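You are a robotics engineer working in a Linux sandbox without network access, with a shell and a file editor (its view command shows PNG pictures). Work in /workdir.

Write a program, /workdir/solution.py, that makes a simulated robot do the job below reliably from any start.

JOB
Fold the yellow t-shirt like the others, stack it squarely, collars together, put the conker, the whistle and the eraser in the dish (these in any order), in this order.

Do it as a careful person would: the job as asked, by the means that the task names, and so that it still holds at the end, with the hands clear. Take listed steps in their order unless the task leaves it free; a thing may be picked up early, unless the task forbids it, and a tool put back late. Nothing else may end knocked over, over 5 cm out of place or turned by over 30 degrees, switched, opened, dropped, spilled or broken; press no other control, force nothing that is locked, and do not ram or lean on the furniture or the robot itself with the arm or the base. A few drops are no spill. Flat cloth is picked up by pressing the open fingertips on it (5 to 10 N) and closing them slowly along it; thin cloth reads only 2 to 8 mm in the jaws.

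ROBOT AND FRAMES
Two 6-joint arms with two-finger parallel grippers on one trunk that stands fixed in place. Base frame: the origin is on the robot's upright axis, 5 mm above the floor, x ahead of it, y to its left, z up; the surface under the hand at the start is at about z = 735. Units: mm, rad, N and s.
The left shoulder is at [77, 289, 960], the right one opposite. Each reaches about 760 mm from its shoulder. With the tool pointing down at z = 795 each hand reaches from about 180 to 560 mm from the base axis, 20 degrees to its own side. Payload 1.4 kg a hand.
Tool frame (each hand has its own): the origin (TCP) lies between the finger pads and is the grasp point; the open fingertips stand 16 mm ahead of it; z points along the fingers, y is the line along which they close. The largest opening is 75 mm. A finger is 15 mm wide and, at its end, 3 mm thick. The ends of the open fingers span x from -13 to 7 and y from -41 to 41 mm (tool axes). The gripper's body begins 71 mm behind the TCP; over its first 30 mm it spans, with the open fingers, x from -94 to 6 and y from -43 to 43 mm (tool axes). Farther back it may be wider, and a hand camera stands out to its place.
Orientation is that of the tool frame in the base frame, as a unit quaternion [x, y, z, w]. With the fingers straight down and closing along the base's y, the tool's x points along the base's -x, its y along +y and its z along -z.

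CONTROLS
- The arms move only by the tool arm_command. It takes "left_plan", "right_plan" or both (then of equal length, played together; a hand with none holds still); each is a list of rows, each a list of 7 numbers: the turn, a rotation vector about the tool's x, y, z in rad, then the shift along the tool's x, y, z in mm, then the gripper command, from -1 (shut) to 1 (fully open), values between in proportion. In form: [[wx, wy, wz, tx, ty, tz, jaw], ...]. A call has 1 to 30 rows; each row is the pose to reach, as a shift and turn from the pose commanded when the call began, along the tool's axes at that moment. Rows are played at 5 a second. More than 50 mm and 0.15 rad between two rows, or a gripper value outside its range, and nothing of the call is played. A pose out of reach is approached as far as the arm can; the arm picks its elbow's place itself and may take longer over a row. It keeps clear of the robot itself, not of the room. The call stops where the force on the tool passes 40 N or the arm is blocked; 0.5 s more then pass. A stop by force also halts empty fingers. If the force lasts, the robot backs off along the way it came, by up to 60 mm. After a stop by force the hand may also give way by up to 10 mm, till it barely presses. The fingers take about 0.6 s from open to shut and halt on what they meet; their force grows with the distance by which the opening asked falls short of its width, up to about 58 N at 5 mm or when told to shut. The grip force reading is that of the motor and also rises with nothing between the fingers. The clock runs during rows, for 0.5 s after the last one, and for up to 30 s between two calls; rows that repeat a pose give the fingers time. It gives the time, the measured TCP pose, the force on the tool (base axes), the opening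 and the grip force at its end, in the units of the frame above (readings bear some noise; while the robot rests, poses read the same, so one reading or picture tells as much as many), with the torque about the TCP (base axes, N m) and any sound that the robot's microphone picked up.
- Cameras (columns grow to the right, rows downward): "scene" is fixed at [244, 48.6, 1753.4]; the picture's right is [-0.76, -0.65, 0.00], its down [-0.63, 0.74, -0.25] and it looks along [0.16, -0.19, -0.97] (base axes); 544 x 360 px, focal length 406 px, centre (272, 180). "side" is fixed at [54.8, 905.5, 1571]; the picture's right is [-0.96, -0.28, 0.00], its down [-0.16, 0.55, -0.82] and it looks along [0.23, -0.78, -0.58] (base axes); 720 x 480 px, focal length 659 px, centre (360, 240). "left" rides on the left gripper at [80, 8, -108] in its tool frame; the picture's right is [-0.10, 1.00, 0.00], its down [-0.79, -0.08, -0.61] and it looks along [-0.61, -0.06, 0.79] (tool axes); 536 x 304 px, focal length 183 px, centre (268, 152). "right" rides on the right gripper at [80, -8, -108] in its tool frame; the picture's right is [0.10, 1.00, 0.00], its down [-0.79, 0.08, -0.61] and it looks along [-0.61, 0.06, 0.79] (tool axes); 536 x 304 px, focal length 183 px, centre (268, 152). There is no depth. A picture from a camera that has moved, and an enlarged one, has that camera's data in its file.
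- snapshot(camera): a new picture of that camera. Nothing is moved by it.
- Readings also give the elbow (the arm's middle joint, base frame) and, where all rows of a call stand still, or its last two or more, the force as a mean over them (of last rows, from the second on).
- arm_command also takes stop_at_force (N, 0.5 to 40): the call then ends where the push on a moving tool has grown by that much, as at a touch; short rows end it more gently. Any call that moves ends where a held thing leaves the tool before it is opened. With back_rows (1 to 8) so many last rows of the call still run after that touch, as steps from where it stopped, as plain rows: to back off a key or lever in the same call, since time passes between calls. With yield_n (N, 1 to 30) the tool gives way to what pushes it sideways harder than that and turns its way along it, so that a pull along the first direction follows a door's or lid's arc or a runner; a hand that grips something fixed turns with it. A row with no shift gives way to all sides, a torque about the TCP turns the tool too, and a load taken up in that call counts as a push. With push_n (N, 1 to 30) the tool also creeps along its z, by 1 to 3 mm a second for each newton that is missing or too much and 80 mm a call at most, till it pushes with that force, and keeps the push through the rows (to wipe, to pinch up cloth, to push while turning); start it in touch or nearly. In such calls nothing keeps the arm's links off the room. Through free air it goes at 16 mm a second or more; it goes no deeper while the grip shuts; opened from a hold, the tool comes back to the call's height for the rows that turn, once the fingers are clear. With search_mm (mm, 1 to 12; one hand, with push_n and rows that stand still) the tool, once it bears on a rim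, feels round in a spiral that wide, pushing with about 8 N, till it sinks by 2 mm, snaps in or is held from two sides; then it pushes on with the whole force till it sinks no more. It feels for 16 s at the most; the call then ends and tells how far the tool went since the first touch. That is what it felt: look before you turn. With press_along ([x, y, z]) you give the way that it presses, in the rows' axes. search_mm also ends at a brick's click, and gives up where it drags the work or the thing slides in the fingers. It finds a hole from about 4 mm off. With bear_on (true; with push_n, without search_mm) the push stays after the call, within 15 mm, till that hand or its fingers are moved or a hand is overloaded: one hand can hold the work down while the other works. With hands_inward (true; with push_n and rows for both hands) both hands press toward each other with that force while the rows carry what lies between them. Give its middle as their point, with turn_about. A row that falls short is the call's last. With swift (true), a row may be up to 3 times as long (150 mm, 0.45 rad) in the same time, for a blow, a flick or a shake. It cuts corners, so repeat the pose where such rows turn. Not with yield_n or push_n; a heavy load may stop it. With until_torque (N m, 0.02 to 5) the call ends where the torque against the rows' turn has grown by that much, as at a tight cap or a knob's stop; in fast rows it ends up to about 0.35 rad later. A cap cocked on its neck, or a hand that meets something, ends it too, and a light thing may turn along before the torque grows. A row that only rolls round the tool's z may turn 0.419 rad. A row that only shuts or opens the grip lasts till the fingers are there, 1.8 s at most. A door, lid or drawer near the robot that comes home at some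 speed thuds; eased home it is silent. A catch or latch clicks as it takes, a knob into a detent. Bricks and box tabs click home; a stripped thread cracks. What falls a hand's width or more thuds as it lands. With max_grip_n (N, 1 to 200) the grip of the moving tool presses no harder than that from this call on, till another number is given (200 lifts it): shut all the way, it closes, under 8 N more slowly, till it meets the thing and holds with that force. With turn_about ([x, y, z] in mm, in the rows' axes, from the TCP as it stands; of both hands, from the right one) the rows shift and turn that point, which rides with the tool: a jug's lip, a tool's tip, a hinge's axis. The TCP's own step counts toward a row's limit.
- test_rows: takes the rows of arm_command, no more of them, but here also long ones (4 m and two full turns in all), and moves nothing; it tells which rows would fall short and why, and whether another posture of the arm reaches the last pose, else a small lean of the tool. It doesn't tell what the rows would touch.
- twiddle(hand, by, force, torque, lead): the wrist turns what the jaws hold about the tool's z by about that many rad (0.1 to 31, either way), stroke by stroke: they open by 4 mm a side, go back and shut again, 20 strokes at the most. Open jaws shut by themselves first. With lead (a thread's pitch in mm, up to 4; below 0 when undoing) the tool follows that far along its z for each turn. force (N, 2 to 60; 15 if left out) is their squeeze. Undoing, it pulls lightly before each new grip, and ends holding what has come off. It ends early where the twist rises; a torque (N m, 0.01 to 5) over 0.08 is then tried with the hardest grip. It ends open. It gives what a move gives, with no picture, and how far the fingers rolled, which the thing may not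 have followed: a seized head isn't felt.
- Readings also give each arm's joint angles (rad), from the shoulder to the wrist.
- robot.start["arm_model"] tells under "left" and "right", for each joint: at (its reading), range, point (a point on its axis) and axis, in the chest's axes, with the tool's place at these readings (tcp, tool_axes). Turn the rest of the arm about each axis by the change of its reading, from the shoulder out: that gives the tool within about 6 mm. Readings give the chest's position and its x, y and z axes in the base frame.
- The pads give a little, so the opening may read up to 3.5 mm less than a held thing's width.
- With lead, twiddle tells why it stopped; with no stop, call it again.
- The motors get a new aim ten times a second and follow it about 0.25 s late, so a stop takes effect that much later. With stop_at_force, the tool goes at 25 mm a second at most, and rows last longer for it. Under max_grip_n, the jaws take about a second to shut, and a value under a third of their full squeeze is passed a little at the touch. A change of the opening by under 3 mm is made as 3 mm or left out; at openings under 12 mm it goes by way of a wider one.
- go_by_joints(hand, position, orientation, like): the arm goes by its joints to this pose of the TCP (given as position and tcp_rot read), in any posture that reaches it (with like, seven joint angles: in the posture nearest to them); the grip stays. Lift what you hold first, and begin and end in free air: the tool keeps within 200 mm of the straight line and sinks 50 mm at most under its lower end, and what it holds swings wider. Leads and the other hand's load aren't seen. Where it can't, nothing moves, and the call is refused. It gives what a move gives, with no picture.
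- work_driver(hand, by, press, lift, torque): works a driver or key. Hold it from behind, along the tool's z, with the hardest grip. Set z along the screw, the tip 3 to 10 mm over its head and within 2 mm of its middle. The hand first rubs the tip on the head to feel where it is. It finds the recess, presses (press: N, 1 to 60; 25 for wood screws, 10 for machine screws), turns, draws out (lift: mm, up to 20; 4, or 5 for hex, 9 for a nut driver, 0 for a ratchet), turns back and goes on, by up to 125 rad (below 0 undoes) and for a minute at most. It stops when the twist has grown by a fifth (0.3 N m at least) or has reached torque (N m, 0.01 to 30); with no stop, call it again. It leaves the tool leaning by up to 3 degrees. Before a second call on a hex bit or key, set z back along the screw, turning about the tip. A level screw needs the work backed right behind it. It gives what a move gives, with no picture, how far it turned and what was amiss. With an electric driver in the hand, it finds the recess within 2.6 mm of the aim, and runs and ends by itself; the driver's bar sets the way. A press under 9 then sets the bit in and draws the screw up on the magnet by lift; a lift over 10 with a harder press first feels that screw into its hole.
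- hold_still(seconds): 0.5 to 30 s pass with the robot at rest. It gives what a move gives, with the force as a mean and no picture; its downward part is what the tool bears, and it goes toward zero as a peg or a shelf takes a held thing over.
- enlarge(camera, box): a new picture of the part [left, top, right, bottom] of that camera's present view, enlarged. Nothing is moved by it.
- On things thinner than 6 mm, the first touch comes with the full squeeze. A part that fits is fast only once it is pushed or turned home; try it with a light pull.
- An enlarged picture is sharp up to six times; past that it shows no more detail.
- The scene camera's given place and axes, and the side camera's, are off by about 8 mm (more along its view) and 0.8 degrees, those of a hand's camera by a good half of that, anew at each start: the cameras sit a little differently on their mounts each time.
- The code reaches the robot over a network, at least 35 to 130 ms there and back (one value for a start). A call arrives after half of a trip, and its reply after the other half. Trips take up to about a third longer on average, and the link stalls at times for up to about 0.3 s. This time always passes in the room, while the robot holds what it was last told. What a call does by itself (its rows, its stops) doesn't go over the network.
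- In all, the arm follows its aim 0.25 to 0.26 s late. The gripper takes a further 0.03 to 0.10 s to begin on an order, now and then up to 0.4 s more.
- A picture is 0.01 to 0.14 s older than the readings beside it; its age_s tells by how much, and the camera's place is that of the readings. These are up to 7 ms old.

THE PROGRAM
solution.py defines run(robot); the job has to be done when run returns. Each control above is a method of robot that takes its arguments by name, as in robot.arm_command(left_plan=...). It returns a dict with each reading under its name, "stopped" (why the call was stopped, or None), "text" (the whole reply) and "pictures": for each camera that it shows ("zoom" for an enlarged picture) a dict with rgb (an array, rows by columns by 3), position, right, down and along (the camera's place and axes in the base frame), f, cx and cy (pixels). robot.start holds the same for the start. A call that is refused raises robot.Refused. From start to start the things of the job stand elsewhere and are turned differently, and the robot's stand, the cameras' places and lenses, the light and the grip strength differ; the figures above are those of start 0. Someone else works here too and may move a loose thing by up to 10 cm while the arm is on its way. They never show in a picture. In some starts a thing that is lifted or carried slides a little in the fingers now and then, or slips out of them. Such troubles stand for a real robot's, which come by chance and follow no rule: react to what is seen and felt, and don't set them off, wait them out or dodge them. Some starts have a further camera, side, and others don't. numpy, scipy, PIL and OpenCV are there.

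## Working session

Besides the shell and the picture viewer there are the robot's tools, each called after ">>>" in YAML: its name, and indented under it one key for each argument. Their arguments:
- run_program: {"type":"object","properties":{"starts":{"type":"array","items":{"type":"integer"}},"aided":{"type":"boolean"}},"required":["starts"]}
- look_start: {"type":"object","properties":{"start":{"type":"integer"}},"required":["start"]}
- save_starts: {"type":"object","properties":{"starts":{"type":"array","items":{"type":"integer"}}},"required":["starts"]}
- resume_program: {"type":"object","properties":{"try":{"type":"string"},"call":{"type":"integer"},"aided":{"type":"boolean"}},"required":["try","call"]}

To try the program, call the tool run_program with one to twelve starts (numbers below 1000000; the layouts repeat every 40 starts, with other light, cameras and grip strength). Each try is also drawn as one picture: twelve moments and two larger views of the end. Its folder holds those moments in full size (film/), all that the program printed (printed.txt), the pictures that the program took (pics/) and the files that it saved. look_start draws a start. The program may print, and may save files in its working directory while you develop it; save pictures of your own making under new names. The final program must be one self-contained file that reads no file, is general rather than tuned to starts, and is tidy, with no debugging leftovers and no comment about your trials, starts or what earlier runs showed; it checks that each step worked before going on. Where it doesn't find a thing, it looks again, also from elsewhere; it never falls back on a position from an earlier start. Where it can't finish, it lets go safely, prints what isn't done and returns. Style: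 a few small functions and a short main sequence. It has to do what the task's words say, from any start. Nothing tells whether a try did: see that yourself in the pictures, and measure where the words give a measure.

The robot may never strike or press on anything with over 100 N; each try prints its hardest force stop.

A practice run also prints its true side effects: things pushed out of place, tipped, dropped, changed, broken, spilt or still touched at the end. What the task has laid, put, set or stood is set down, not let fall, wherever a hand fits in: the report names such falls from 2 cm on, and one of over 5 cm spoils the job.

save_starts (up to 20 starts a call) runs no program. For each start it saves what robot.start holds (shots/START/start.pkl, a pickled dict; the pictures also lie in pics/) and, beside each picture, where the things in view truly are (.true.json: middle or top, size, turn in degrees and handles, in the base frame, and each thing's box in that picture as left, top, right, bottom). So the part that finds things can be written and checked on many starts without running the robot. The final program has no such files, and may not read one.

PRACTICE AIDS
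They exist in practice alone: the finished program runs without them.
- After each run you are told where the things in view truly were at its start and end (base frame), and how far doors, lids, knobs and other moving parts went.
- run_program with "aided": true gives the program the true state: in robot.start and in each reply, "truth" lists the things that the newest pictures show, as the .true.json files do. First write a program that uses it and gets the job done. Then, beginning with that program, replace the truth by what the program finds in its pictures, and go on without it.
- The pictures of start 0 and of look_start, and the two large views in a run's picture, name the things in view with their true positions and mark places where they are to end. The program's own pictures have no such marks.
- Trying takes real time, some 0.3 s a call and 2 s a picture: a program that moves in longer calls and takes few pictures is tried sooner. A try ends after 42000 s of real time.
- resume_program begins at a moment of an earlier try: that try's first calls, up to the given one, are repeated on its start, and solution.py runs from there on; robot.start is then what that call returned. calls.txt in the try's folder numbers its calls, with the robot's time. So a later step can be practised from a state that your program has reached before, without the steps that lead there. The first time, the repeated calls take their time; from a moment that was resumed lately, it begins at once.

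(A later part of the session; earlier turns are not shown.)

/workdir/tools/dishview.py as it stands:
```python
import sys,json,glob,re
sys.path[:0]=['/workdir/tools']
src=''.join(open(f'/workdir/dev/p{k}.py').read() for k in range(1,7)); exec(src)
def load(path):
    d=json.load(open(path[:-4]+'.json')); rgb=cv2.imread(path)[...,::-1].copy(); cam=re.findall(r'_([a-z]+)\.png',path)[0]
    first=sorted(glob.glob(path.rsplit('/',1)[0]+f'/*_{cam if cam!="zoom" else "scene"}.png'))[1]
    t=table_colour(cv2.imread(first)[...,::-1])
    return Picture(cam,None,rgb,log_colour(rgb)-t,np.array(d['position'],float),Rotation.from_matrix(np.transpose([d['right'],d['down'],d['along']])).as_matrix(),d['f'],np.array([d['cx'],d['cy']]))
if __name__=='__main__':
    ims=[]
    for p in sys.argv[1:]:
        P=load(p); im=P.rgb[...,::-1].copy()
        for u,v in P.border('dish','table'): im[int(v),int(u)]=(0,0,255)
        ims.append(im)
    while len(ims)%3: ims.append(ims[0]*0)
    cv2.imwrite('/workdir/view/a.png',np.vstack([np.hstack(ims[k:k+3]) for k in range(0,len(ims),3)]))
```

```bash
cd /workdir && sed -n 332,350p solution.py; echo ......; sed -n 620,960p solution.py
```

```text
    "green": lambda r, b, v: (r < -0.03) & (r > -0.3) & (b < -0.15),
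    "dish": lambda r, b, v: (r < -0.13) & (abs(b + 0.03) < 0.09),
    "warm": lambda r, b, v: (r > 0.24 + np.clip(v, -0.8, 0) / 20) & (b > -0.3),
}


def grown(mask, by):
    return cv2.dilate(mask.astype(np.uint8), np.ones((2 * by + 1, 2 * by + 1), np.uint8)) > 0


def shrunk(mask, by):
    return ~grown(~mask, by)


def thinned(points, step):
    cell = [step, step, 0.5]
    return np.unique(np.round(points / cell), axis=0) * cell


......
                           for shift in product((0, -60, 60), repeat=2)), key=lambda fit: fit[0])
    return frame if agreeing > len(dots) / 12 else None


# ---------------------------------------------------------------- getting ready

def ready_pose(hand):
    return Pose(np.array([370.0, 330.0 * SIDE[hand], 995.0]), tool_axes(5 * SIDE[hand], 20))


def parked_pose(hand):
    return Pose(np.array([130.0, 620.0 * SIDE[hand], 995.0]), tool_axes(78 * SIDE[hand], 20))


def get_ready(body, hands=HANDS):
    body.swing(**{hand: ready_pose(hand) for hand in hands})


def park(body, hands=HANDS):
    """Take the hands out of the scene camera's view of the work."""
    hands = [hand for hand in hands if distance(body.arms[hand].tip, parked_pose(hand).tip) > 40]
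    if hands:
        get_ready(body, hands)
        body.swing(**{hand: parked_pose(hand) for hand in hands})


def look_round(eyes, hands):
    """Pictures of the table from the hands, each held high at three places."""
    body = eyes.body
    for hand in hands:
        get_ready(body, [hand])
        for bearing in np.array([0, -25, -50]) * SIDE[hand]:
            tip = MOUNT[hand] + 380 * level(bearing) - 20 * UP
            body.swing(**{hand: body.arms[hand].leaned(tip, tool_axes(bearing, -15), OPEN)})
            yield eyes.look(hand)
        park(body, [hand])


# Views of the spread shirt: the fingertips in its frame, then the tool's heading and tilt.
GAUGE_VIEWS = {
    "left": [(250, 0, 200, 0, 0), (120, 0, 150, 0, -15), (250, -100, 150, -30, 20),
             (330, -94, 60, 0, 40), (215, 0, 60, -60, 20), (215, 0, 60, 60, 0)],
    "right": [(100, -250, 200, 45, 20), (150, -330, 120, 0, 0), (150, -330, 120, 120, 0),
              (100, -250, 120, 70, 10), (215, -190, 90, 45, 40), (60, -110, 90, 75, 40)],
}
# More of them, from near and far: the fingertips in the base frame, and above the table.
REACH_VIEWS = {"left": [], "right": [(380, 60, 130, 65, 40), (530, 100, 120, 75, 35), (580, 10, 130, 80, 45)]}


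def calibrate(body, eyes):
    """Find the shirt, and learn from it how the arms and the cameras are off."""
    park(body)
    picture = eyes.take("scene")
    shirt = spot_shirt([picture]) or spot_shirt([picture, *look_round(eyes, HANDS)])
    if not shirt:
        raise Trouble("no spread yellow t-shirt is to be seen")
    views = [(picture, *register(picture, shirt))]
    for hand, arm in body.arms.items():
        get_ready(body, [hand])
        for count, (*place, heading, tilt) in enumerate(GAUGE_VIEWS[hand] + REACH_VIEWS[hand]):
            frame = shirt if count < len(GAUGE_VIEWS[hand]) else Frame(shirt.origin * UP, 0)
            body.glide(240, **{hand: arm.leaned(frame.at(*place), tool_axes(heading, tilt), OPEN)})
            picture = eyes.take(hand)
            views.append((picture, *register(eyes.corrected(picture), shirt)))
            if count % 3 == 2:
                shirt = adjust(eyes, shirt, views)
        park(body, [hand])
    return shirt


# ---------------------------------------------------------------- what else is on the table

def rectangle(length, width):
    return mirrored([(-length / 2, width / 2), (length / 2, width / 2)])


Kind = namedtuple("Kind", "length width height colour")
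PILE = Kind(222, 180, 62, "green")
DISH = Kind(125, 105, 28, "dish")
DISH_LINES = {("dish", "ground"): dotted(rectangle(DISH.length, DISH.width), DISH.height - 2)}
DISH_FLOOR = 4.0
THING_COUNT = 3
THING_HEIGHT = 22.0
GRASP_HEIGHT = 4.0
TRUNK_FRONT = 172.0


class Scene:
    """What has been seen on the table: the shirt while it lies spread, the pile, the dish and the small things."""

    def __init__(self, robot):
        self.body = Body(robot)
        self.eyes = Eyes(self.body)
        self.height, self.pile_height = TABLE_HEIGHT, PILE.height
        self.shirt = self.pile = self.dish = None
        self.things, self.grasps_tried = [], []

    def find(self, picture, kind):
        """The frame, on the table, of the pile or the dish; None if the picture doesn't show it whole."""
        for blob in picture.blobs(kind.colour, self.height + 0.85 * kind.height):
            if abs(blob.length - kind.length) < 22 and abs(blob.width - kind.width) < 22:
                return Frame(blob.frame.at(0, 0, -0.85 * kind.height), blob.frame.heading)
        return None

    def find_things(self, picture):
        """The brown, red and pink patches in reach that lie in the dish, or near it with table all round them."""
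        bare, ring = picture.mask("table") | picture.mask("dish"), 38 * RING[None]
        near = [blob for blob in picture.blobs("warm", self.height + THING_HEIGHT / 2)
                if blob.width > 12 and 20 < blob.length < 150 and distance(blob.core, self.dish.origin) < 480
                and any(arm.stretch(blob.core) < 640 for arm in self.body.arms.values())]
        return [blob._replace(points=thinned(blob.points, 4)) for blob in near
                if self.in_dish(blob) or blob.length < 105 and picture.sample(bare, blob.core + ring).mean() > 0.25]

    def in_dish(self, thing):
        return np.all(np.abs(self.dish.local(thing.core)[:2]) < [DISH.length / 2, DISH.width / 2])

    def loose(self):
        return [thing for thing in self.things if not self.in_dish(thing)]

    def room_round(self, point):
        return min((distance(point, thing.core) for thing in self.things), default=np.inf)

    def off_shirt(self, pose):
        """How far the fingers' ends keep from the spread shirt as they close."""
        if not self.shirt:
            return np.inf
        swept = self.shirt.local(pose.tip + dotted(rectangle(14, pose.jaw), 0)[::7] @ pose.axes.T)
        return -max(cv2.pointPolygonTest(np.float32(SHIRT), point, True) for point in swept[:, :2].tolist())

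    def note(self, picture):
        self.pile = self.find(picture, PILE) or self.pile
        self.dish = self.find(picture, DISH) or self.dish
        return self.pile and self.dish

    def survey(self, expected=0):
        """Look over the table; from the hands too if the pile, the dish or so many loose things aren't seen."""
        park(self.body)
        if not any(map(self.note, chain([self.eyes.look("scene")], look_round(self.eyes, HANDS[::-1])))):
            raise Trouble("the pile or the dish is not to be seen")
        park(self.body)
        close = self.eyes.close_up(self.dish.origin + [60, 130, 0], 330)
        self.note(close)
        self.things = []
        for picture in chain([close], look_round(self.eyes, HANDS[::-1])):
            self.things += [thing for thing in self.find_things(picture) if self.room_round(thing.core) > 25]
            if len(self.loose()) >= expected or len(self.things) >= THING_COUNT:
                break
        self.things = sorted(self.things, key=lambda thing: (self.in_dish(thing), thing.width))[-THING_COUNT:]
        park(self.body)

    def obstacles(self):
        """Points on top of what a hand must not touch."""
        top = np.array(list(product(np.linspace(-0.5, 0.5, 13), np.linspace(-0.5, 0.5, 11), [1])))
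        pile = self.pile.world(top * [PILE.length + 20, PILE.width + 30, self.pile_height])
        dish = self.dish.world(dotted(rectangle(DISH.length - 6, DISH.width - 6), DISH.height)[::5])
        return np.vstack([pile, dish, *(thing.points + THING_HEIGHT / 2 * UP for thing in self.things)])


class Floor(Chart):
    """How far each place on the table is from its edge, and from all on it but the small things and the shirt."""

    def __init__(self, scene):
        super().__init__(Frame(np.array([500.0, 50.0, scene.height]), 0.0), 400, 550, 2.0)
        free = np.uint8(self.share(scene.eyes.look("scene"), "table") > 0.5)
        cv2.fillPoly(free, [self.cells(scene.shirt.world(dotted(SHIRT, 0)))], 1)
        for thing in scene.things:
            cv2.circle(free, self.cells(thing.frame.origin).tolist(), 15, 1, -1)
        self.room = self.step * cv2.distanceTransform(np.uint8(shrunk(grown(free, 4), 4)), cv2.DIST_L2, 5)

    def room_at(self, points):
        column, row = self.cells(points).T
        return self.room[row, column]


def clearance(pose, obstacles, held=()):
    """How far the hand, and the points it holds, keep from the trunk, the obstacles and all under them."""
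    half = pose.jaw / 2
    one_side = [(-2, half, -4, 6), (-8, half + 4, -25, 10), (-22, half + 12, -55, 20),
                (-84, 15, -102, 18), (-84, 45, -102, 18), (-48, 45, -102, 18), (-12, 45, -102, 18)]
    balls = np.array([*one_side, *np.multiply(one_side, [1, -1, 1, 1]), (*BOOM, 30), *((*point, 1) for point in held)])
    centres = pose.tip + balls[:, :3] @ pose.axes.T
    apart = centres[:, None] - obstacles
    apart[..., 2] = np.maximum(apart[..., 2], 0)
    return (np.minimum(np.sqrt((apart**2).sum(axis=2).min(axis=1)), centres[:, 0] - TRUNK_FRONT) - balls[:, 3]).min()


def best(options, otherwise):
    """The choice with the highest merit, of (merit, choice) pairs."""
    if not options:
        raise Trouble(otherwise)
    return max(options, key=lambda option: option[0])[1]


def lowest(axes):
    """How far over a surface the fingertips must stay for the hand's camera to clear it."""
    return max(46 - (axes @ BOOM)[2], 0)


def let_go(scene):
    """Lower what the hands hold, open them and lift them clear."""
    body = scene.body
    holding = [arm for arm in body.arms.values() if arm.jaw == 0 and arm.gap > EMPTY]
    if holding:
        with_cloth = body.left.jaw == body.right.jaw == 0
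        near_pile = with_cloth and any(distance(arm.tip[:2], scene.pile.origin[:2]) < 280 for arm in holding)
        height = scene.height + 10 + near_pile * scene.pile_height
        with suppress(Trouble):
            body.glide(80, **{arm.hand: arm.above(arm.goal, min(height + lowest(arm.goal.axes) - arm.tip[2], 0))
                              for arm in holding})
    for hand, arm in body.arms.items():
        with suppress(Trouble):
            body.glide(**{hand: [arm.goal._replace(jaw=min(arm.gap + 15, OPEN), press=0.0)] * 2})
    with suppress(Trouble):
        body.glide(**{hand: arm.above(arm.goal, np.clip(950 - arm.tip[2], 0, 130)) for hand, arm in body.arms.items()})


# ---------------------------------------------------------------- moving the small things

GRASP_TURNS = np.array([angle for angle in range(0, 360, 15) if angle % 180 not in (60, 120)])  # not corner to corner


def plan_grasp(scene, thing, handicaps):
    """The arm, pose and tilt for taking a thing at its thickest place; a grasp that has failed is avoided."""
    obstacles, options = scene.obstacles(), []
    tried = [pose.axes for pose in scene.grasps_tried if distance(pose.tip, thing.core) < 25]
    for hand, heading in product(handicaps, thing.frame.heading + GRASP_TURNS):
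        arm, frame = scene.body.arms[hand], Frame(thing.core, heading)
        along, across, _ = frame.local(thing.points).T
        band = across[abs(along) < abs(along).min() + 9]
        tip = frame.at(-2, (band.max() + band.min()) / 2, GRASP_HEIGHT - THING_HEIGHT / 2)
        unfit = handicaps[hand] + np.ptp(band) / 3 + np.ptp(across) / 6
        unfit += 5 * sum(axes[:, 1] @ level(heading + 90) > 0.8 for axes in tried)
        for tilt, off_trunk, spare in product((0, 10, -10, 20, -20, 30, 37), (0, 12, 24), (36, 20)):
            axes = turn([0, np.radians(off_trunk), 0]) @ tool_axes(heading, tilt)
            if arm.reaches(tip, axes, 0.12) and lowest(axes) < GRASP_HEIGHT:
                pose = Pose(tip, axes, min(np.ptp(band) + spare, OPEN))
                room = min(clearance(pose._replace(jaw=jaw), obstacles) for jaw in (pose.jaw, np.ptp(band)))
                awkward = abs(tilt) / 10 + off_trunk / 2 + abs(arm.solve(tip, axes)[5] - arm.joints[5])
                awkward += np.interp(scene.off_shirt(pose), (-4, 6), (30, 0))
                options.append((min(room, 2 * room, 10) + spare / 5 - unfit - awkward, (arm, pose, tilt)))
    return best(options, "a small thing is out of reach")


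def see_again(scene, thing, hand):
    """The thing as a hand sees it; as it was known, if from there it runs together with another."""
    apart = [(distance(other.points, thing.core).min(), other) for other in scene.find_things(scene.eyes.look(hand))]
    seen = best([(-gap, other) for gap, other in apart if gap < 15], "a small thing is no longer where it was")
    return thing if seen.length + seen.width > thing.length + thing.width + 35 else seen


def approach(scene, thing, handicaps):
    """Bring a hand over a thing and look at it from there: (the thing as now seen, arm, grasp, tilt)."""
    body = scene.body
    arm, pose, tilt = plan_grasp(scene, thing, handicaps)
    scene.grasps_tried.append(pose)
    get_ready(body, [arm.hand])
    for _ in range(3):
        body.swing(**{arm.hand: arm.above(pose, 140)})
        body.glide(**{arm.hand: arm.above(pose, 55)})
        thing = see_again(scene, thing, arm.hand)
        hovering, (_, pose, tilt) = pose, plan_grasp(scene, thing, {arm.hand: 0})
        if np.linalg.norm(turn_of(pose.axes @ hovering.axes.T)) < 0.8:
            break
        body.glide(**{arm.hand: arm.above(hovering, 140)})
    else:
        body.swing(**{arm.hand: arm.above(pose, 140)})
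    return thing, arm, pose, tilt


def as_held(thing, tip, axes):
    """A grasped thing's points in the tool's axes; the jaws square it, unless they take it nearly end to end."""
    skew = (thing.frame.heading - heading_of(axes[:, 1])) % 180 - 90
    return (thinned(thing.points, 6) - tip) @ turn(UP * np.radians(skew if abs(skew) < 60 else 0)) @ axes


def take(scene, thing, handicaps):
    """Grasp a thing with the hand that suits best after its handicap: (arm, tilt, the thing in the tool's axes)."""
    scene.things = [other for other in scene.things if other is not thing]
    thing, arm, pose, tilt = approach(scene, thing, handicaps)
    shut = pose._replace(jaw=0)
    scene.body.glide(80, **{arm.hand: [arm.above(pose, 40), *arm.landing(pose), pose, pose, shut, shut]})
    if arm.gap < THIN:
        raise Trouble("the fingers missed a small thing")
    if distance(arm.tip, pose.tip) > 25:
        raise Trouble("the hand was pushed aside in taking a small thing")
    return arm, tilt, as_held(thing, arm.tip if distance(arm.tip, pose.tip) > 7 else pose.tip, pose.axes)


def plan_setting(scene, arm, tilt, held, spots):
    """The pose that sets what is held on one of the spots, given as (point, merit), where there is room."""
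    middle = (held.min(axis=0) + held.max(axis=0)) / 2
    obstacles, options = scene.obstacles(), []
    spots = sorted(((point, merit + np.interp(scene.room_round(point), (0, 25, 65), (-70, 0, 20)))
                    for point, merit in spots), key=lambda spot: spot[1])
    for (point, merit), angle, more in product(spots[-20:], range(0, 360, 15), (0, 12, -12, 24)):
        axes = tool_axes(scene.dish.heading + angle, tilt + more)
        pose = Pose(point + THING_HEIGHT / 2 * UP - axes @ middle, axes, arm.gap + 10)
        if tilt + more < 38 and arm.reaches(pose.tip, axes, 0.12):
            awkward = abs(more) / 6 + np.ptp(held @ axes.T @ level(scene.dish.heading + 90)) / 3
            options.append((min(clearance(pose, obstacles, held), 8) + merit - awkward, pose))
    return best(options, "no place for a small thing is in reach")


def carry_over(scene, arm, end, held):
    """Carry what is held to above a pose, no higher than needed to clear all that is on the way."""
    obstacles = scene.obstacles()
    tips = np.linspace(np.r_[arm.goal.tip[:2], end.tip[2]], end.tip, 16)
    joints = np.linspace(arm.joints, arm.solve(end.tip, end.axes), 16) + arm.offsets
    way = [Pose(tip, forward(arm.hand, own)[1], 0) for tip, own in zip(tips, joints)]
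    for height in (40, 60, 85, 110, 135):
        raised = [arm.above(pose, height) for pose in way]
        if min(clearance(pose._replace(jaw=arm.gap), obstacles, held) for pose in raised) > 14:
            break
    scene.body.glide(100, **{arm.hand: [raised[0], *raised]})
    if arm.gap < THIN:
        raise Trouble("a small thing slipped out of the fingers")


def set_down(body, arm, pose):
    shut = pose._replace(jaw=0)
    down = [arm.above(shut, 36), *arm.landing(shut), shut, shut._replace(press=1.5)]
    body.glide(70, **{arm.hand: [*down, pose, pose, pose, arm.above(pose, 50)]})
    body.glide(**{arm.hand: arm.above(pose, 140)})


def dish_spots(dish, thing):
    """Places in the dish with their merits: long things go best side by side at one end, a round one at the other."""
    dish, is_long = Frame(dish.origin, dish.heading % 180), thing.length > 1.4 * thing.width
    slots = [(-18, -19, is_long), (-18, 19, is_long), (31, 0, not is_long)]
    return [(dish.at(along + ahead, left + aside, DISH_FLOOR), 28 * suits - np.hypot(ahead, aside) / 3)
            for (along, left, suits), ahead, aside in product(slots, (-4, 0, 4), (-4, 0, 4))]


def set_in_dish(scene, arm, tilt, held, spots):
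    """Carry what is held over the dish, see from there where the dish is, and set it in."""
    pose = plan_setting(scene, arm, tilt, held, spots)
    for _ in range(3):
        carry_over(scene, arm, pose, held)
        was, scene.dish = scene.dish, relocate([scene.eyes.look(arm.hand)], DISH_LINES, scene.dish) or scene.dish
        shift = scene.dish.world(was.local(pose.tip)) - pose.tip
        moved = np.linalg.norm(shift) > 35  # less is taken for the cameras' error, and split between them
```

```bash
cd /workdir && sed -n 960,1294p solution.py
```

```text
        moved = np.linalg.norm(shift) > 35  # less is taken for the cameras' error, and split between them
        pose = arm.leaned(pose.tip + (shift if moved else shift / 2), pose.axes, pose.jaw)
        if not moved:
            break
    set_down(scene.body, arm, pose)


def set_on_table(scene, arm, tilt, held, spots):
    """Set what is held on one of the spots, far enough from the other things to be told from them."""
    spots = [(point, merit + min(scene.room_round(point), 100))
             for point, merit in spots if arm.stretch(point) < EASY_STRETCH]
    pose = plan_setting(scene, arm, tilt, held, spots)
    carry_over(scene, arm, pose, held)
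    set_down(scene.body, arm, pose)


@contextmanager
def attempt(scene):
    """A move of a small thing; if it goes wrong, the hands let go, so that it can be tried again."""
    try:
        yield
    except Trouble as trouble:
        print("Trying again, as", trouble)
        let_go(scene)


def fill_dish(scene, free):
    """Put the small things in the dish, looking anew after each; a hand too far from it passes them on."""
    handicaps = {hand: 15 * (arm.stretch(scene.dish.origin) > 520) for hand, arm in scene.body.arms.items()}
    passing_spots = [(free.at(*shift), 0) for shift in product((-40, 0, 40), repeat=2)]
    placed = 0
    for count in range(12):
        scene.survey(THING_COUNT - placed)
        loose = sorted(scene.loose(), key=lambda thing: distance(thing.core, scene.dish.origin))
        if not loose:
            break
        thing = loose[(count - placed) % len(loose)]
        with attempt(scene):
            arm, tilt, held = take(scene, thing, handicaps)
            if handicaps[arm.hand]:
                set_on_table(scene, arm, tilt, held, passing_spots)
            else:
                set_in_dish(scene, arm, tilt, held, dish_spots(scene.dish, thing))
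                placed += 1
    else:
        scene.survey()
    if scene.loose() or max(placed, len(scene.things)) < THING_COUNT:
        raise Trouble("not all of them are seen to lie in it")


# ---------------------------------------------------------------- holding cloth

# A place in the shirt's pattern; the tool's heading against the shirt's, its tilt, its cant and its opening;
# how far the hand moves toward the hem as it closes; and the least that the jaws read with all layers in them.
Grip = namedtuple("Grip", "along left heading tilt cant jaw sweep least")
PINCH_FORCE = 7.5


def canted(axes, cloth, angle):
    """The tool turned so that the finger on the collar's side stands lower."""
    return turn(level(cloth.heading + 90) * np.radians(angle)) @ axes


def cloth_pose(scene, arm, cloth, grip):
    """The pose nearest to a grip that is in reach and clear of all else."""
    tip, obstacles, options = cloth.at(grip.along, grip.left, 2), scene.obstacles(), []
    for askew, tilt in product(range(-50, 51, 5), range(0, 45, 2)):
        pose = Pose(tip, canted(tool_axes(cloth.heading + grip.heading + askew, tilt), cloth, grip.cant), grip.jaw)
        if arm.reaches(tip, pose.axes, 0.08):
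            awkward = abs(askew) / 3 + abs(tilt - grip.tilt) / 2 + max(tilt - 38, 0)
            options.append((2 * min(clearance(pose, obstacles), 8) - awkward, pose))
    return best(options, f"the {arm.hand} hand cannot reach the shirt")


def hover(scene, cloth, lines, grips):
    """Bring the hands over their grips, and follow the cloth if they see it elsewhere: (cloth, poses)."""
    body = scene.body
    for _ in range(3):
        poses = {hand: cloth_pose(scene, arm, cloth, grips[hand]) for hand, arm in body.arms.items()}
        get_ready(body)
        body.swing(**{hand: arm.above(poses[hand], 130) for hand, arm in body.arms.items()})
        seen = relocate([scene.eyes.look(hand) for hand in HANDS], lines, cloth) or cloth
        if all(distance(seen.at(*grip[:2]), cloth.at(*grip[:2])) < 25 for grip in grips.values()):
            return cloth, poses
        cloth = seen
    raise Trouble("the shirt does not stay in one place")


def close_on(body, cloth, grips, poses, force):
    """Press the open fingertips on the cloth, close them slowly along it, and ease off.

    Where one finger stands on the table and one on the cloth, the cant grows as they close, so that both bear.
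    """
    paths = {}
    for hand, pose in poses.items():
        sweep, paths[hand] = -grips[hand].sweep * level(cloth.heading), body.arms[hand].landing(pose)
        for part in (*np.linspace(0, 1, 7), 1):
            axes = canted(pose.axes, cloth, 4 * grips[hand].cant * part**2)
            paths[hand].append(Pose(pose.tip + part * sweep, axes, (1 - part) * pose.jaw, force))
    try:
        body.glide(80, **paths)
    except Trouble:  # cloth that slides between the closing fingers may stop the move
        body.glide(80, **{hand: path[-1:] * 4 for hand, path in paths.items()})
    body.glide(**{hand: body.arms[hand].above(body.arms[hand].goal, 3) for hand in poses})


def pinch(scene, cloth, lines, grips):
    """Take hold of the cloth with both hands; a hand that got too little of it tries again."""
    body = scene.body
    cloth, poses = hover(scene, cloth, lines, grips)
    for count in range(3):
        body.glide(200, **{hand: body.arms[hand].above(pose, 14 if count else 40) for hand, pose in poses.items()})
        close_on(body, cloth, grips, poses, PINCH_FORCE + count)
        poses = {hand: pose for hand, pose in poses.items()
                 if body.arms[hand].gap < (grips[hand].least if count < 2 else EMPTY)}
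        if not poses:
            return cloth
        body.glide(**{hand: [pose._replace(jaw=jaw, press=PINCH_FORCE / 2) for jaw in np.linspace(0, pose.jaw, 4)]
                      for hand, pose in poses.items()})
        poses = {hand: pose._replace(jaw=min(pose.jaw + 10, OPEN)) for hand, pose in poses.items()}
    raise Trouble("the fingers got no hold of the shirt")


def carry_cloth(body, speed, *pairs):
    body.follow(speed, *pairs)
    if min(body.left.gap, body.right.gap) < EMPTY:
        raise Trouble("the shirt slipped out of the fingers")


def release(body):
    """Open both hands a little and draw them back along the fingers, then up."""
    paths = {}
    for hand, arm in body.arms.items():
        pose = arm.goal._replace(jaw=25)
        back = arm.leaned(pose.tip - 35 * pose.axes[:, 2], pose.axes)
        paths[hand] = [pose, pose, back, arm.leaned(back.tip + 90 * UP - 20 * level(arm.bearing(back.tip)), back.axes)]
    body.glide(100, **paths)
    get_ready(body, ["right"])
    park(body)


# ---------------------------------------------------------------- the fold across

CROSS_FOLD = 230  # from the hem
HANG = 208  # how far the doubled shirt hangs below the hands
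SIDE_GRIPS = {hand: Grip(CROSS_FOLD, 142 * side, 85, 15, 0, 50, 0, EMPTY) for hand, side in SIDE.items()}
EDGE_GRIPS = {"left": Grip(CROSS_FOLD + 14, 92, 0, 32, 0, 55, 0, 3), "right": Grip(422, 77, 90, 30, 2.5, 70, 29, 3)}
DOUBLED = mirrored([(CROSS_FOLD, 167), *SHIRT[1:5], (398, 166), (438, 166), *SHIRT[7:12]])
DOUBLED_LINES = {("yellow", "table"): dotted(DOUBLED, 6), ("print", "yellow"): dotted(APPLE, 10)}


def covered(doubled, points):
    along, left, _ = doubled.local(points).T
    return (along > CROSS_FOLD - 50) & (along < 495) & (abs(left) < 290)


def plan_doubled(scene, floor, places):
    """Where to lay the shirt doubled, with its collar to the right: on free table, in easy reach of both hands."""
    left, right, options = scene.body.left, scene.body.right, []
    footprint = np.array(list(product(range(CROSS_FOLD, 490, 15), range(-100, 261, 20), [0])))
    shoulder = EDGE_GRIPS["right"]
    for x, y, heading in product(range(440, 621, 10), range(-60, 241, 10), range(-100, -49, 10)):
        doubled = Frame(Frame(np.array([x, y, scene.height]), heading).at(-shoulder.along, -shoulder.left), heading)
        first, last = (doubled.at(along, SIDE_GRIPS["right"].left) for along in (CROSS_FOLD + HANG, CROSS_FOLD))
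        strains = [2 * (right.stretch(doubled.at(*shoulder[:2])) - 595), right.stretch(last) - 620, 2 * (285 - last[0]),
                   2 * (285 - first[0]), left.stretch(doubled.at(*EDGE_GRIPS["left"][:2])) - 490]
        in_the_way = sum(covered(doubled, thing.core) for thing in scene.things)
        no_room = max(15 * in_the_way - np.sum(~covered(doubled, places + [0, 15, 0])), 0)
        cost = np.sum(np.maximum(strains, 0) ** 2) / 40 + 4 * np.sum(floor.room_at(doubled.world(footprint)) == 0)
        options.append((y / 100 - abs(heading + 80) / 10 - cost - 25 * in_the_way - 6 * no_room, doubled))
    return best(options, "there is no room for folding")


def make_room(scene):
    """Choose the place for the doubled shirt, and set aside the small things that lie there."""
    floor, shirt = Floor(scene), scene.shirt
    grid = np.array(list(product(range(270, 500, 20), range(-400, 200, 20), [scene.height])))
    places = grid[(floor.room_at(grid) > 28) & (shirt.local(grid)[:, 1] < -290) & (scene.pile.local(grid)[:, 1] > 0)]
    doubled = plan_doubled(scene, floor, places)
    places = places[~covered(doubled, places + [0, 15, 0])]
    merits = (np.minimum(floor.room_at(places), 45) / 3 + np.minimum(distance(places, scene.pile.origin), 220) / 8
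              - distance(places, scene.dish.origin) / 100)
    for count in range(6):
        in_the_way = [thing for thing in scene.loose() if covered(doubled, thing.core)]
        if not in_the_way or not len(places):
            break
        handicaps = {hand: 20 * np.mean(arm.stretch(places) > EASY_STRETCH) for hand, arm in scene.body.arms.items()}
        with attempt(scene):
            set_on_table(scene, *take(scene, in_the_way[count % len(in_the_way)], handicaps), zip(places, merits))
        scene.survey()
    return doubled


def bring_near(scene):
    """Slide the shirt with the left fingertips till the right hand reaches its side."""
    body, left, shirt = scene.body, scene.body.left, scene.shirt
    for _ in range(3):
        too_far = body.right.stretch(shirt.at(*SIDE_GRIPS["right"][:2])) - 632
        if too_far < 0:
            break
        start, shift = shirt.at(170, -110, 2), (1.25 * too_far + 30) * level(-125)
        first, last = (left.leaned(tip, tool_axes(left.bearing(start)), OPEN) for tip in (start, start + shift))
        get_ready(body, ["left"])
        body.glide(200, left=left.above(first, 40))
        body.glide(80, left=[*left.landing(first), first._replace(press=5), last._replace(press=5), last,
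                             left.above(last, 60)])
        park(body)
        expected = Frame(shirt.origin + 0.8 * shift, shirt.heading)
        shirt = relocate([scene.eyes.look("scene")], SHIRT_LINES, expected) or expected
    scene.shirt = shirt


def fold_across(scene, doubled):
    """Lift the shirt by its middle, so that it hangs double, and lay it down with the hem half underneath."""
    body = scene.body
    shirt, scene.shirt = pinch(scene, scene.shirt, SHIRT_LINES, SIDE_GRIPS), None
    askew = {hand: heading_of(-arm.goal.axes[:, 0]) - shirt.heading for hand, arm in body.arms.items()}

    def pair(frame, along, height, lean):
        headings = {"left": max(frame.heading + askew["left"], -40), "right": max(frame.heading + askew["right"], 70)}
        return {hand: arm.leaned(frame.at(along, SIDE_GRIPS[hand].left, height), tool_axes(headings[hand]), by=lean)
                for hand, arm in body.arms.items()}

    collar = CROSS_FOLD + HANG + 16
    start, end = Frame(shirt.at(CROSS_FOLD, 0), shirt.heading), Frame(doubled.at(collar, 0), doubled.heading)
    last = pair(doubled, CROSS_FOLD + 14, 10, 38)
    last["right"] = body.right.above(last["right"], lowest(last["right"].axes))
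    carry_cloth(body, 160, pair(start, 0, 110, 50), *(pair(frame, 0, HANG + 45, 65) for frame in start.toward(end, 5)))
    carry_cloth(body, 110, pair(end, 0, HANG, 65), pair(end, 80 - HANG, 80, 55), last)
    release(body)
    seen = (relocate([scene.eyes.close_up(doubled.at(335, 0), 290)], DOUBLED_LINES, doubled)
            or relocate(list(look_round(scene.eyes, ["left"])), DOUBLED_LINES, doubled))
    if not seen:
        raise Trouble("the fold across did not come out flat")
    return seen


# ---------------------------------------------------------------- the sides, folded under on the pile

FOLDED_HEIGHT = 44.0
# The left hand's way over the pile: toward the collar, to the left, and above the pile's top.
WAY = np.array([(-86.0, 154, 340), (-86, -88, 170), (-90, 15, 88), (-94, 73, 28)])
SHOULDER_IN = 23  # the right hand's way lies this much to the right of it


def edge_pair(body, frame, span, height, roll):
    """The hands on the left edge's fold line; the left one rolls about that line, so its pleat isn't twisted."""
    left, tip, tilt = body.left, frame.at(0, 0, height), EDGE_GRIPS["left"].tilt
    rolled = [turn(level(frame.heading) * np.radians(-angle)) @ tool_axes(frame.heading, tilt)
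              for angle in np.arange(roll, 92, 2)]
    stretched = turn(UP * np.radians(left.bearing(tip) - frame.heading + 90 - tilt)) @ rolled[-1]
    axes = next((axes for axes in rolled if left.reaches(tip, axes, 0.08)), stretched if roll > 50 else rolled[0])
    aloft = np.clip((height - 120) / 110, 0, 1)
    shoulder = frame.at(span, -SHOULDER_IN, height - 10 * aloft)
    return {"left": left.leaned(tip, axes),
            "right": body.right.leaned(shoulder, tool_axes(frame.heading + 80, 14 + 12 * aloft))}


def way_over(body, pile, span):
    """The left hand's way over the pile, with its outermost points drawn in till both hands reach them."""
    way = WAY + PILE.height * UP
    while body.right.stretch(pile.world(way[0] + [span, 0, 0])) > FULL_STRETCH - 5 and way[0, 1] > way[3, 1]:
        way[0, 1] -= 2
    while body.left.stretch(pile.world(way[1])) > FULL_STRETCH and way[1, 1] < way[2, 1]:
        way[1] += [0, 2, 0.7]
    return way


def fold_onto_pile(scene, doubled):
    """Hang the doubled shirt from its left edge, trail its right side onto the pile, and come back over it."""
    body, left, right, pile = scene.body, scene.body.left, scene.body.right, scene.pile
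    pinch(scene, doubled, DOUBLED_LINES, EDGE_GRIPS)
    span = distance(left.goal.tip, right.goal.tip) + 10
    way = way_over(body, pile, span)
    start = Frame(np.r_[left.goal.tip[:2], scene.height], doubled.heading)
    over = [Frame(pile.at(along, across), pile.heading) for along, across, _ in way]
    flight = [edge_pair(body, frame, span, way[0, 2] + 10, 15 * k) for k, frame in enumerate(start.toward(over[0], 5))]
    laying = [edge_pair(body, frame, span, height, 60) for frame, height in zip(over, way[:, 2])]
    carry_cloth(body, 150, *(edge_pair(body, start, span, height, 0) for height in (110, 230)), *flight)
    carry_cloth(body, 60, *laying[:1] * 3)
    carry_cloth(body, 100, laying[1])
    carry_cloth(body, 100, *laying[2:])
    parted = right.goal._replace(jaw=14)
    body.glide(60, right=[parted, parted, right.leaned(parted.tip + 34 * level(pile.heading), parted.axes)])
    release(body)
    scene.pile_height += FOLDED_HEIGHT


def pat_flat(scene):
    """Press the folded shirt's bulging side down with the right fingertips."""
    body, arm, pile, path = scene.body, scene.body.right, scene.pile, []
    for along in (-75, -25, 30):
        pose = arm.leaned(pile.at(along, -28, PILE.height + FOLDED_HEIGHT / 2), tool_axes(pile.heading, 30), 60)
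        path += [arm.above(pose, 45), pose, pose._replace(press=3), pose, arm.above(pose, 45)]
    get_ready(body, ["right"])
    body.swing(right=arm.above(path[0], 60))
    body.glide(100, right=[*path, arm.above(path[-1], 60)])
    park(body)


def lies_square(scene):
    """Whether the folded shirt's edges are seen within 25 mm of the pile's."""
    picture = scene.eyes.close_up(scene.pile.at(0, 0, scene.pile_height), 230)
    blobs = [blob for blob in picture.blobs("yellow", scene.height + PILE.height + FOLDED_HEIGHT / 2)
             if distance(blob.core, scene.pile.origin) < 150]
    if not blobs:
        return False
    points = scene.pile.local(blobs[0].points)[:, :2]
    edges = np.array([points.max(axis=0), -points.min(axis=0)])
    return np.abs(edges - [PILE.length / 2 + 4, PILE.width / 2 + 4]).max() < 25


def run(robot):
    scene = Scene(robot)
    steps = ["folding and stacking the t-shirt", "putting the conker, the whistle and the eraser in the dish"]
    try:
        scene.shirt = calibrate(scene.body, scene.eyes)
        scene.height = scene.shirt.origin[2]
        scene.survey(THING_COUNT)
        place = make_room(scene)
        bring_near(scene)
        doubled = fold_across(scene, place)
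        scene.survey()
        fold_onto_pile(scene, doubled)
        pat_flat(scene)
        if not lies_square(scene):
            print("Not done: the t-shirt is on the pile, but its edges are not seen to lie square with it.")
        del steps[0]
        fill_dish(scene, free=Frame(doubled.at(420, -40), doubled.heading))
    except (Trouble, robot.Refused) as trouble:
        print(f"Not done: {', and '.join(steps)}; {trouble}.")
        with suppress(Trouble, robot.Refused):
            let_go(scene)
            for hand in HANDS[::-1]:
                park(scene.body, [hand])
```

```bash
cd /workdir && ls tools dev | head -150; cat tools/fin.py; for s in 802 803 807 812; do echo == $s; cat runs/074_start$s/printed.txt; ls runs/074_start$s runs/074_start$s/film; done
```

```text
dev:
e1.py
e10.py
e11.py
e12.py
e13.py
e14.py
e15.py
e16.py
e17.py
e18.py
e19.py
e2.py
e20.py
e3.py
e4.py
e5.py
e6.py
e7.py
e8.py
e9.py
keys.py
lib0.py
old_p6_before_merge.txt
p1.py
p2.py
p3.py
p4.py
p5.py
p6.py
r1.py
r2.py
r3.py
r4.py
states.py
x0.py

tools:
aside.py
aside2.py
cal1.py
cal2.py
caps.py
col.py
coll.pkl
coll.py
coll2.py
colstat.py
corn.py
dfit.py
dishes.py
dishfit.py
dishview.py
dry.sh
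ed.py
fake.py
fin.py
fin2.py
half.py
hem.py
hov1.py
hov2.py
hs.py
lay.py
mont.py
near.py
neck.py
neck2.py
ortho.py
phant.py
places.py
prot.py
recal.py
resid.py
rim.py
skew.py
st.sh
stage.py
state.py
stiff.py
sum.sh
t1.py
t2.py
t3.py
t4.py
t5.py
tcal.py
thr.py
thr2.py
thr3.py
tiperr.py
tmpl.py
top.py
top2.py
trk.py
truth.py
v.sh
views.py
views10.py
views11.py
views12.py
views13.py
views14.py
views15.py
views16.py
views2.py
views3.py
views4.py
views5.py
views6.py
views7.py
views8.py
views9.py
vs.sh
w.sh
ws.sh
"""top views + edge measures of unaided runs, from the program's own scene close-ups"""
import sys,glob; RUN=sys.argv[1]; sys.argv=['x']; sys.path.insert(0,'/workdir/tools')
from dishview import *
tiles=[]
for r in sorted(glob.glob(f'runs/{RUN}_start*'),key=lambda d:int(d.split('start')[1])):
    Z=[load(f) for f in sorted(glob.glob(r+'/pics/*_zoom.png'))]; h=741
    b=next(Z[0].blobs('green',h+58)); F=Frame(b.frame.at(0,0,-58),b.frame.heading); G=F.local(b.points)[:,:2]
    P=min(Z,key=lambda P:distance(P.project(F.at(0,0,100))/P.rgb.shape[1::-1],0.5)-P.focal/1e4)
    Y=F.local(next(P.blobs('yellow',h+84),b).points)[:,:2]
    im=np.uint8(P.sample(P.rgb,Chart(Frame(F.at(0,0,84),F.heading),160,150,1.0).points)).transpose(1,0,2)[::-1,::-1,::-1].copy()
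    cv2.rectangle(im,(150-95,160-115),(150+95,160+115),(255,0,255),1); cv2.putText(im,r.split('start')[1],(3,20),0,.7,(255,255,255),2); tiles.append(im)
    print(r.split('start')[1],'edges off',(Y.min(0)-G.min(0)).round(),(Y.max(0)-G.max(0)).round(),'size',np.ptp(Y,axis=0).round(),'green',np.ptp(G,axis=0).round())
while len(tiles)%6: tiles.append(tiles[0]*0)
cv2.imwrite('view/a.png',np.vstack([np.hstack(tiles[k:k+6]) for k in range(0,len(tiles),6)]))
== 802
runs/074_start802:
calls.txt
film
film.png
pics
printed.txt
solution.py

runs/074_start802/film:
00_0s.png
01_17s.png
02_44s.png
03_67s.png
04_91s.png
05_123s.png
06_135s.png
07_170s.png
08_199s.png
09_245s.png
10_294s.png
11_324s.png
== 803
runs/074_start803:
calls.txt
film
film.png
pics
printed.txt
solution.py

runs/074_start803/film:
00_0s.png
01_16s.png
02_48s.png
03_63s.png
04_85s.png
05_102s.png
06_130s.png
07_168s.png
08_178s.png
09_205s.png
10_246s.png
11_263s.png
== 807
Not done: folding and stacking the t-shirt, and putting the conker, the whistle and the eraser in the dish; the right hand cannot reach [818. -52. 971.].
runs/074_start807:
calls.txt
film
film.png
pics
printed.txt
solution.py

runs/074_start807/film:
00_0s.png
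01_11s.png
02_33s.png
03_46s.png
04_58s.png
05_62s.png
06_76s.png
07_98s.png
08_103s.png
09_104s.png
10_128s.png
11_139s.png
== 812
runs/074_start812:
calls.txt
film
film.png
pics
printed.txt
solution.py

runs/074_start812/film:
00_0s.png
01_17s.png
02_43s.png
03_64s.png
04_78s.png
05_107s.png
06_130s.png
07_172s.png
08_193s.png
09_217s.png
10_260s.png
11_288s.png
```

```bash
cd /workdir && python3 tools/fin.py 074 && python3 tools/dishes.py 074; ls runs/074_start812/pics | head -100; cat tools/stage.py | head -40
```

```text
801 edges off [ -3. -17.] [-5.  5.] size [219. 203.] green [221. 181.]
802 edges off [ 8. -8.] [5. 4.] size [220. 193.] green [222. 181.]
803 edges off [-12.   1.] [-4.  8.] size [228. 185.] green [220. 179.]
804 edges off [ 2. -6.] [4. 7.] size [222. 192.] green [220. 179.]
806 edges off [  3. -10.] [1. 9.] size [221. 203.] green [223. 183.]
807 edges off [-132.  201.] [ 13. 218.] size [371. 207.] green [227. 190.]
808 edges off [ 2. -3.] [-5. -1.] size [218. 187.] green [224. 185.]
809 edges off [ 2. -5.] [8. 5.] size [223. 186.] green [217. 177.]
810 edges off [0. 2.] [0. 4.] size [220. 181.] green [220. 180.]
812 edges off [-23.   8.] [-2. -1.] size [242. 172.] green [221. 180.]
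814 edges off [  3. -11.] [ 4. -1.] size [226. 193.] green [225. 182.]
815 edges off [-1. -5.] [-3.  7.] size [219. 194.] green [220. 182.]
000_left.json
000_left.png
000_right.json
000_right.png
000_scene.json
000_scene.png
000_side.json
000_side.png
004_scene.json
004_scene.png
008_left.json
008_left.png
010_left.json
010_left.png
012_left.json
012_left.png
015_left.json
015_left.png
017_left.json
017_left.png
020_left.json
020_left.png
027_right.json
027_right.png
029_right.json
029_right.png
032_right.json
032_right.png
034_right.json
034_right.png
037_right.json
037_right.png
039_right.json
039_right.png
041_right.json
041_right.png
044_right.json
044_right.png
046_right.json
046_right.png
050_scene.json
050_scene.png
051_scene.json
051_scene.png
052_zoom.json
052_zoom.png
053_scene.json
053_scene.png
057_left.json
057_left.png
058_right.json
058_right.png
072_scene.json
072_scene.png
073_zoom.json
073_zoom.png
074_scene.json
074_scene.png
075_scene.json
075_scene.png
076_zoom.json
076_zoom.png
080_left.json
080_left.png
081_right.json
081_right.png
107_scene.json
107_scene.png
108_zoom.json
108_zoom.png
109_scene.json
109_scene.png
110_scene.json
110_scene.png
111_zoom.json
111_zoom.png
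115_right.json
115_right.png
121_right.json
121_right.png
127_scene.json
127_scene.png
128_scene.json
128_scene.png
129_zoom.json
129_zoom.png
133_right.json
133_right.png
137_right.json
137_right.png
142_scene.json
142_scene.png
143_scene.json
143_scene.png
144_zoom.json
144_zoom.png
148_right.json
148_right.png
153_right.json
153_right.png
import sys,glob,re,numpy as np
for d in sorted(glob.glob(f'/workdir/runs/{sys.argv[1]}_start*'),key=lambda d:int(d.split('start')[1])%40):
    S={m[0]:(eval(m[1]),[round(float(x)) for x in m[2].split()]) for m in re.findall(r'SHIRT (\w+) corners (\[\[.*?\]\]) neck \[(.*?)\]',open(d+'/out.txt').read())}
    f=lambda v:','.join(map(str,v))
    print(d.split('start')[1],*(f"|{k} hem {f(S[k][0][1])} slv {f(S[k][0][2])} nk {f(S[k][1])}" for k in sys.argv[2:] if k in S))
```

View /workdir/view/a.png

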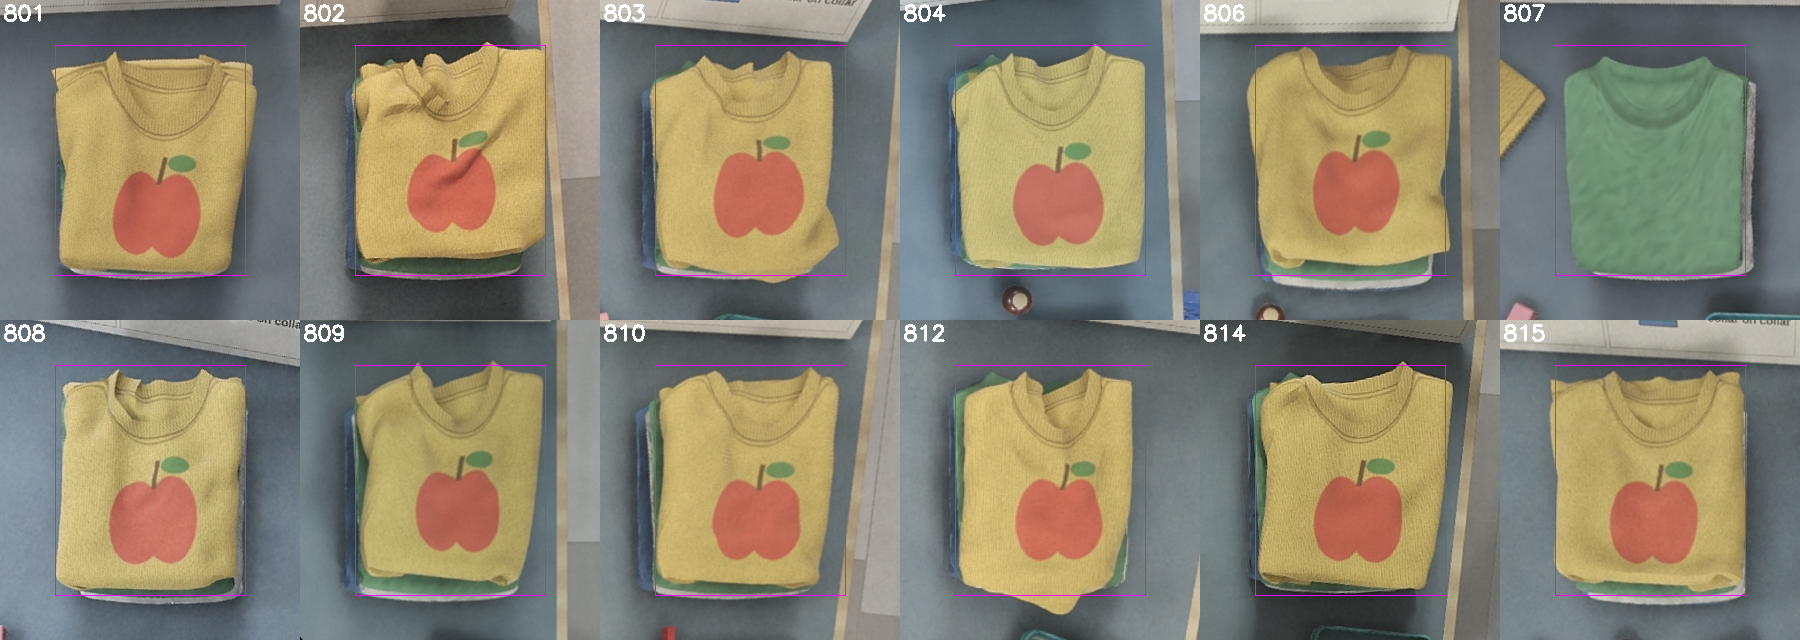

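View /workdir/view/b.png

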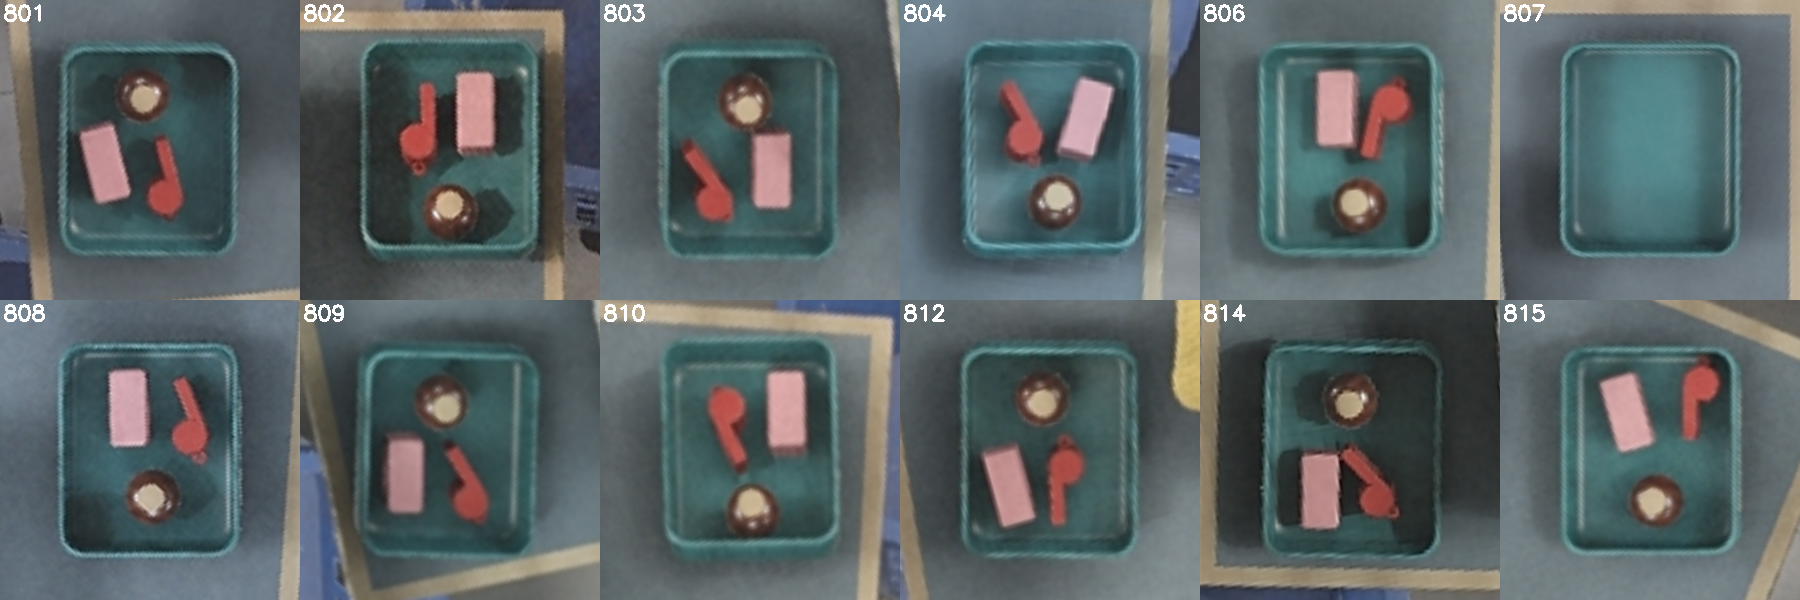

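```bash
cd /workdir && cat tools/dishview.py | head -40; cat dev/e18.py; cat mk.sh; cat tools/mont.py
```

```text
import sys,json,glob,re
sys.path[:0]=['/workdir/tools']
src=''.join(open(f'/workdir/dev/p{k}.py').read() for k in range(1,7)); exec(src)
def load(path):
    d=json.load(open(path[:-4]+'.json')); rgb=cv2.imread(path)[...,::-1].copy(); cam=re.findall(r'_([a-z]+)\.png',path)[0]
    first=sorted(glob.glob(path.rsplit('/',1)[0]+f'/*_{cam if cam!="zoom" else "scene"}.png'))[1]
    t=table_colour(cv2.imread(first)[...,::-1])
    return Picture(cam,None,rgb,log_colour(rgb)-t,np.array(d['position'],float),Rotation.from_matrix(np.transpose([d['right'],d['down'],d['along']])).as_matrix(),d['f'],np.array([d['cx'],d['cy']]))
if __name__=='__main__':
    ims=[]
    for p in sys.argv[1:]:
        P=load(p); im=P.rgb[...,::-1].copy()
        for u,v in P.border('dish','table'): im[int(v),int(u)]=(0,0,255)
        ims.append(im)
    while len(ims)%3: ims.append(ims[0]*0)
    cv2.imwrite('/workdir/view/a.png',np.vstack([np.hstack(ims[k:k+3]) for k in range(0,len(ims),3)]))

def experiment(robot):
    scene=Scene(robot); scene.shirt=calibrate(scene.body,scene.eyes); scene.height=scene.shirt.origin[2]; scene.survey(3); X.pics=True
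    place=make_room(scene); bring_near(scene); X.pics=False; doubled=fold_across(scene,place); scene.survey(); X.pics=True
    def where(r,body,*a):
        R=turn(-UP*np.radians(scene.pile.heading))
        for h,arm in body.arms.items():
            tip,axes,_=forward(h,arm.measured+arm.offsets)
            print('  AT',X.c,h[0],scene.pile.local(tip).round(),'off',(R@(tip-arm.goal.tip)).round(),'z',(R@axes[:,2]*10).round(),'y',(R@axes[:,1]*10).round())
        if not X.fake: report('c%d'%X.c,zoom('scene',scene.pile.at(0,0,100),260,'c%d'%X.c),scene.pile)
    wrap('carry_cloth',None,where)
    fold_onto_pile(scene,doubled)
    if not X.fake: zoom('side',scene.pile.at(0,0,60),160,'8rel'); top_view(scene,'top0')
    pat_flat(scene)
#!/bin/bash
cd /workdir; cat dev/p1.py dev/p2.py dev/p[3-9].py dev/keys.py dev/x0.py "$@" > solution.py
import sys,cv2,numpy as np
def mont(ims,cols,w=None,labels=None):
    if w is None: w=ims[0].shape[1]
    ims=[cv2.resize(i,(w,int(i.shape[0]*w/i.shape[1])),interpolation=cv2.INTER_AREA if w<i.shape[1] else cv2.INTER_CUBIC) for i in ims]
    h=max(i.shape[0] for i in ims)
    rows=(len(ims)+cols-1)//cols
    M=np.zeros((rows*h,cols*w,3),np.uint8)
    for k,i in enumerate(ims):
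        r,c=divmod(k,cols); M[r*h:r*h+i.shape[0],c*w:c*w+w]=i
        if labels:
            cv2.putText(M,str(labels[k]),(c*w+4,r*h+16),0,0.5,(0,0,0),3); cv2.putText(M,str(labels[k]),(c*w+4,r*h+16),0,0.5,(255,255,255),1)
    return M
if __name__=='__main__':
    out,cols,w=sys.argv[1],int(sys.argv[2]),int(sys.argv[3])
    fs=sys.argv[4:]
    cv2.imwrite(out,mont([cv2.imread(f) for f in fs],cols,w,['/'.join(f.replace('/pics','').split('/')[-2:])[:-4] for f in fs]))
```

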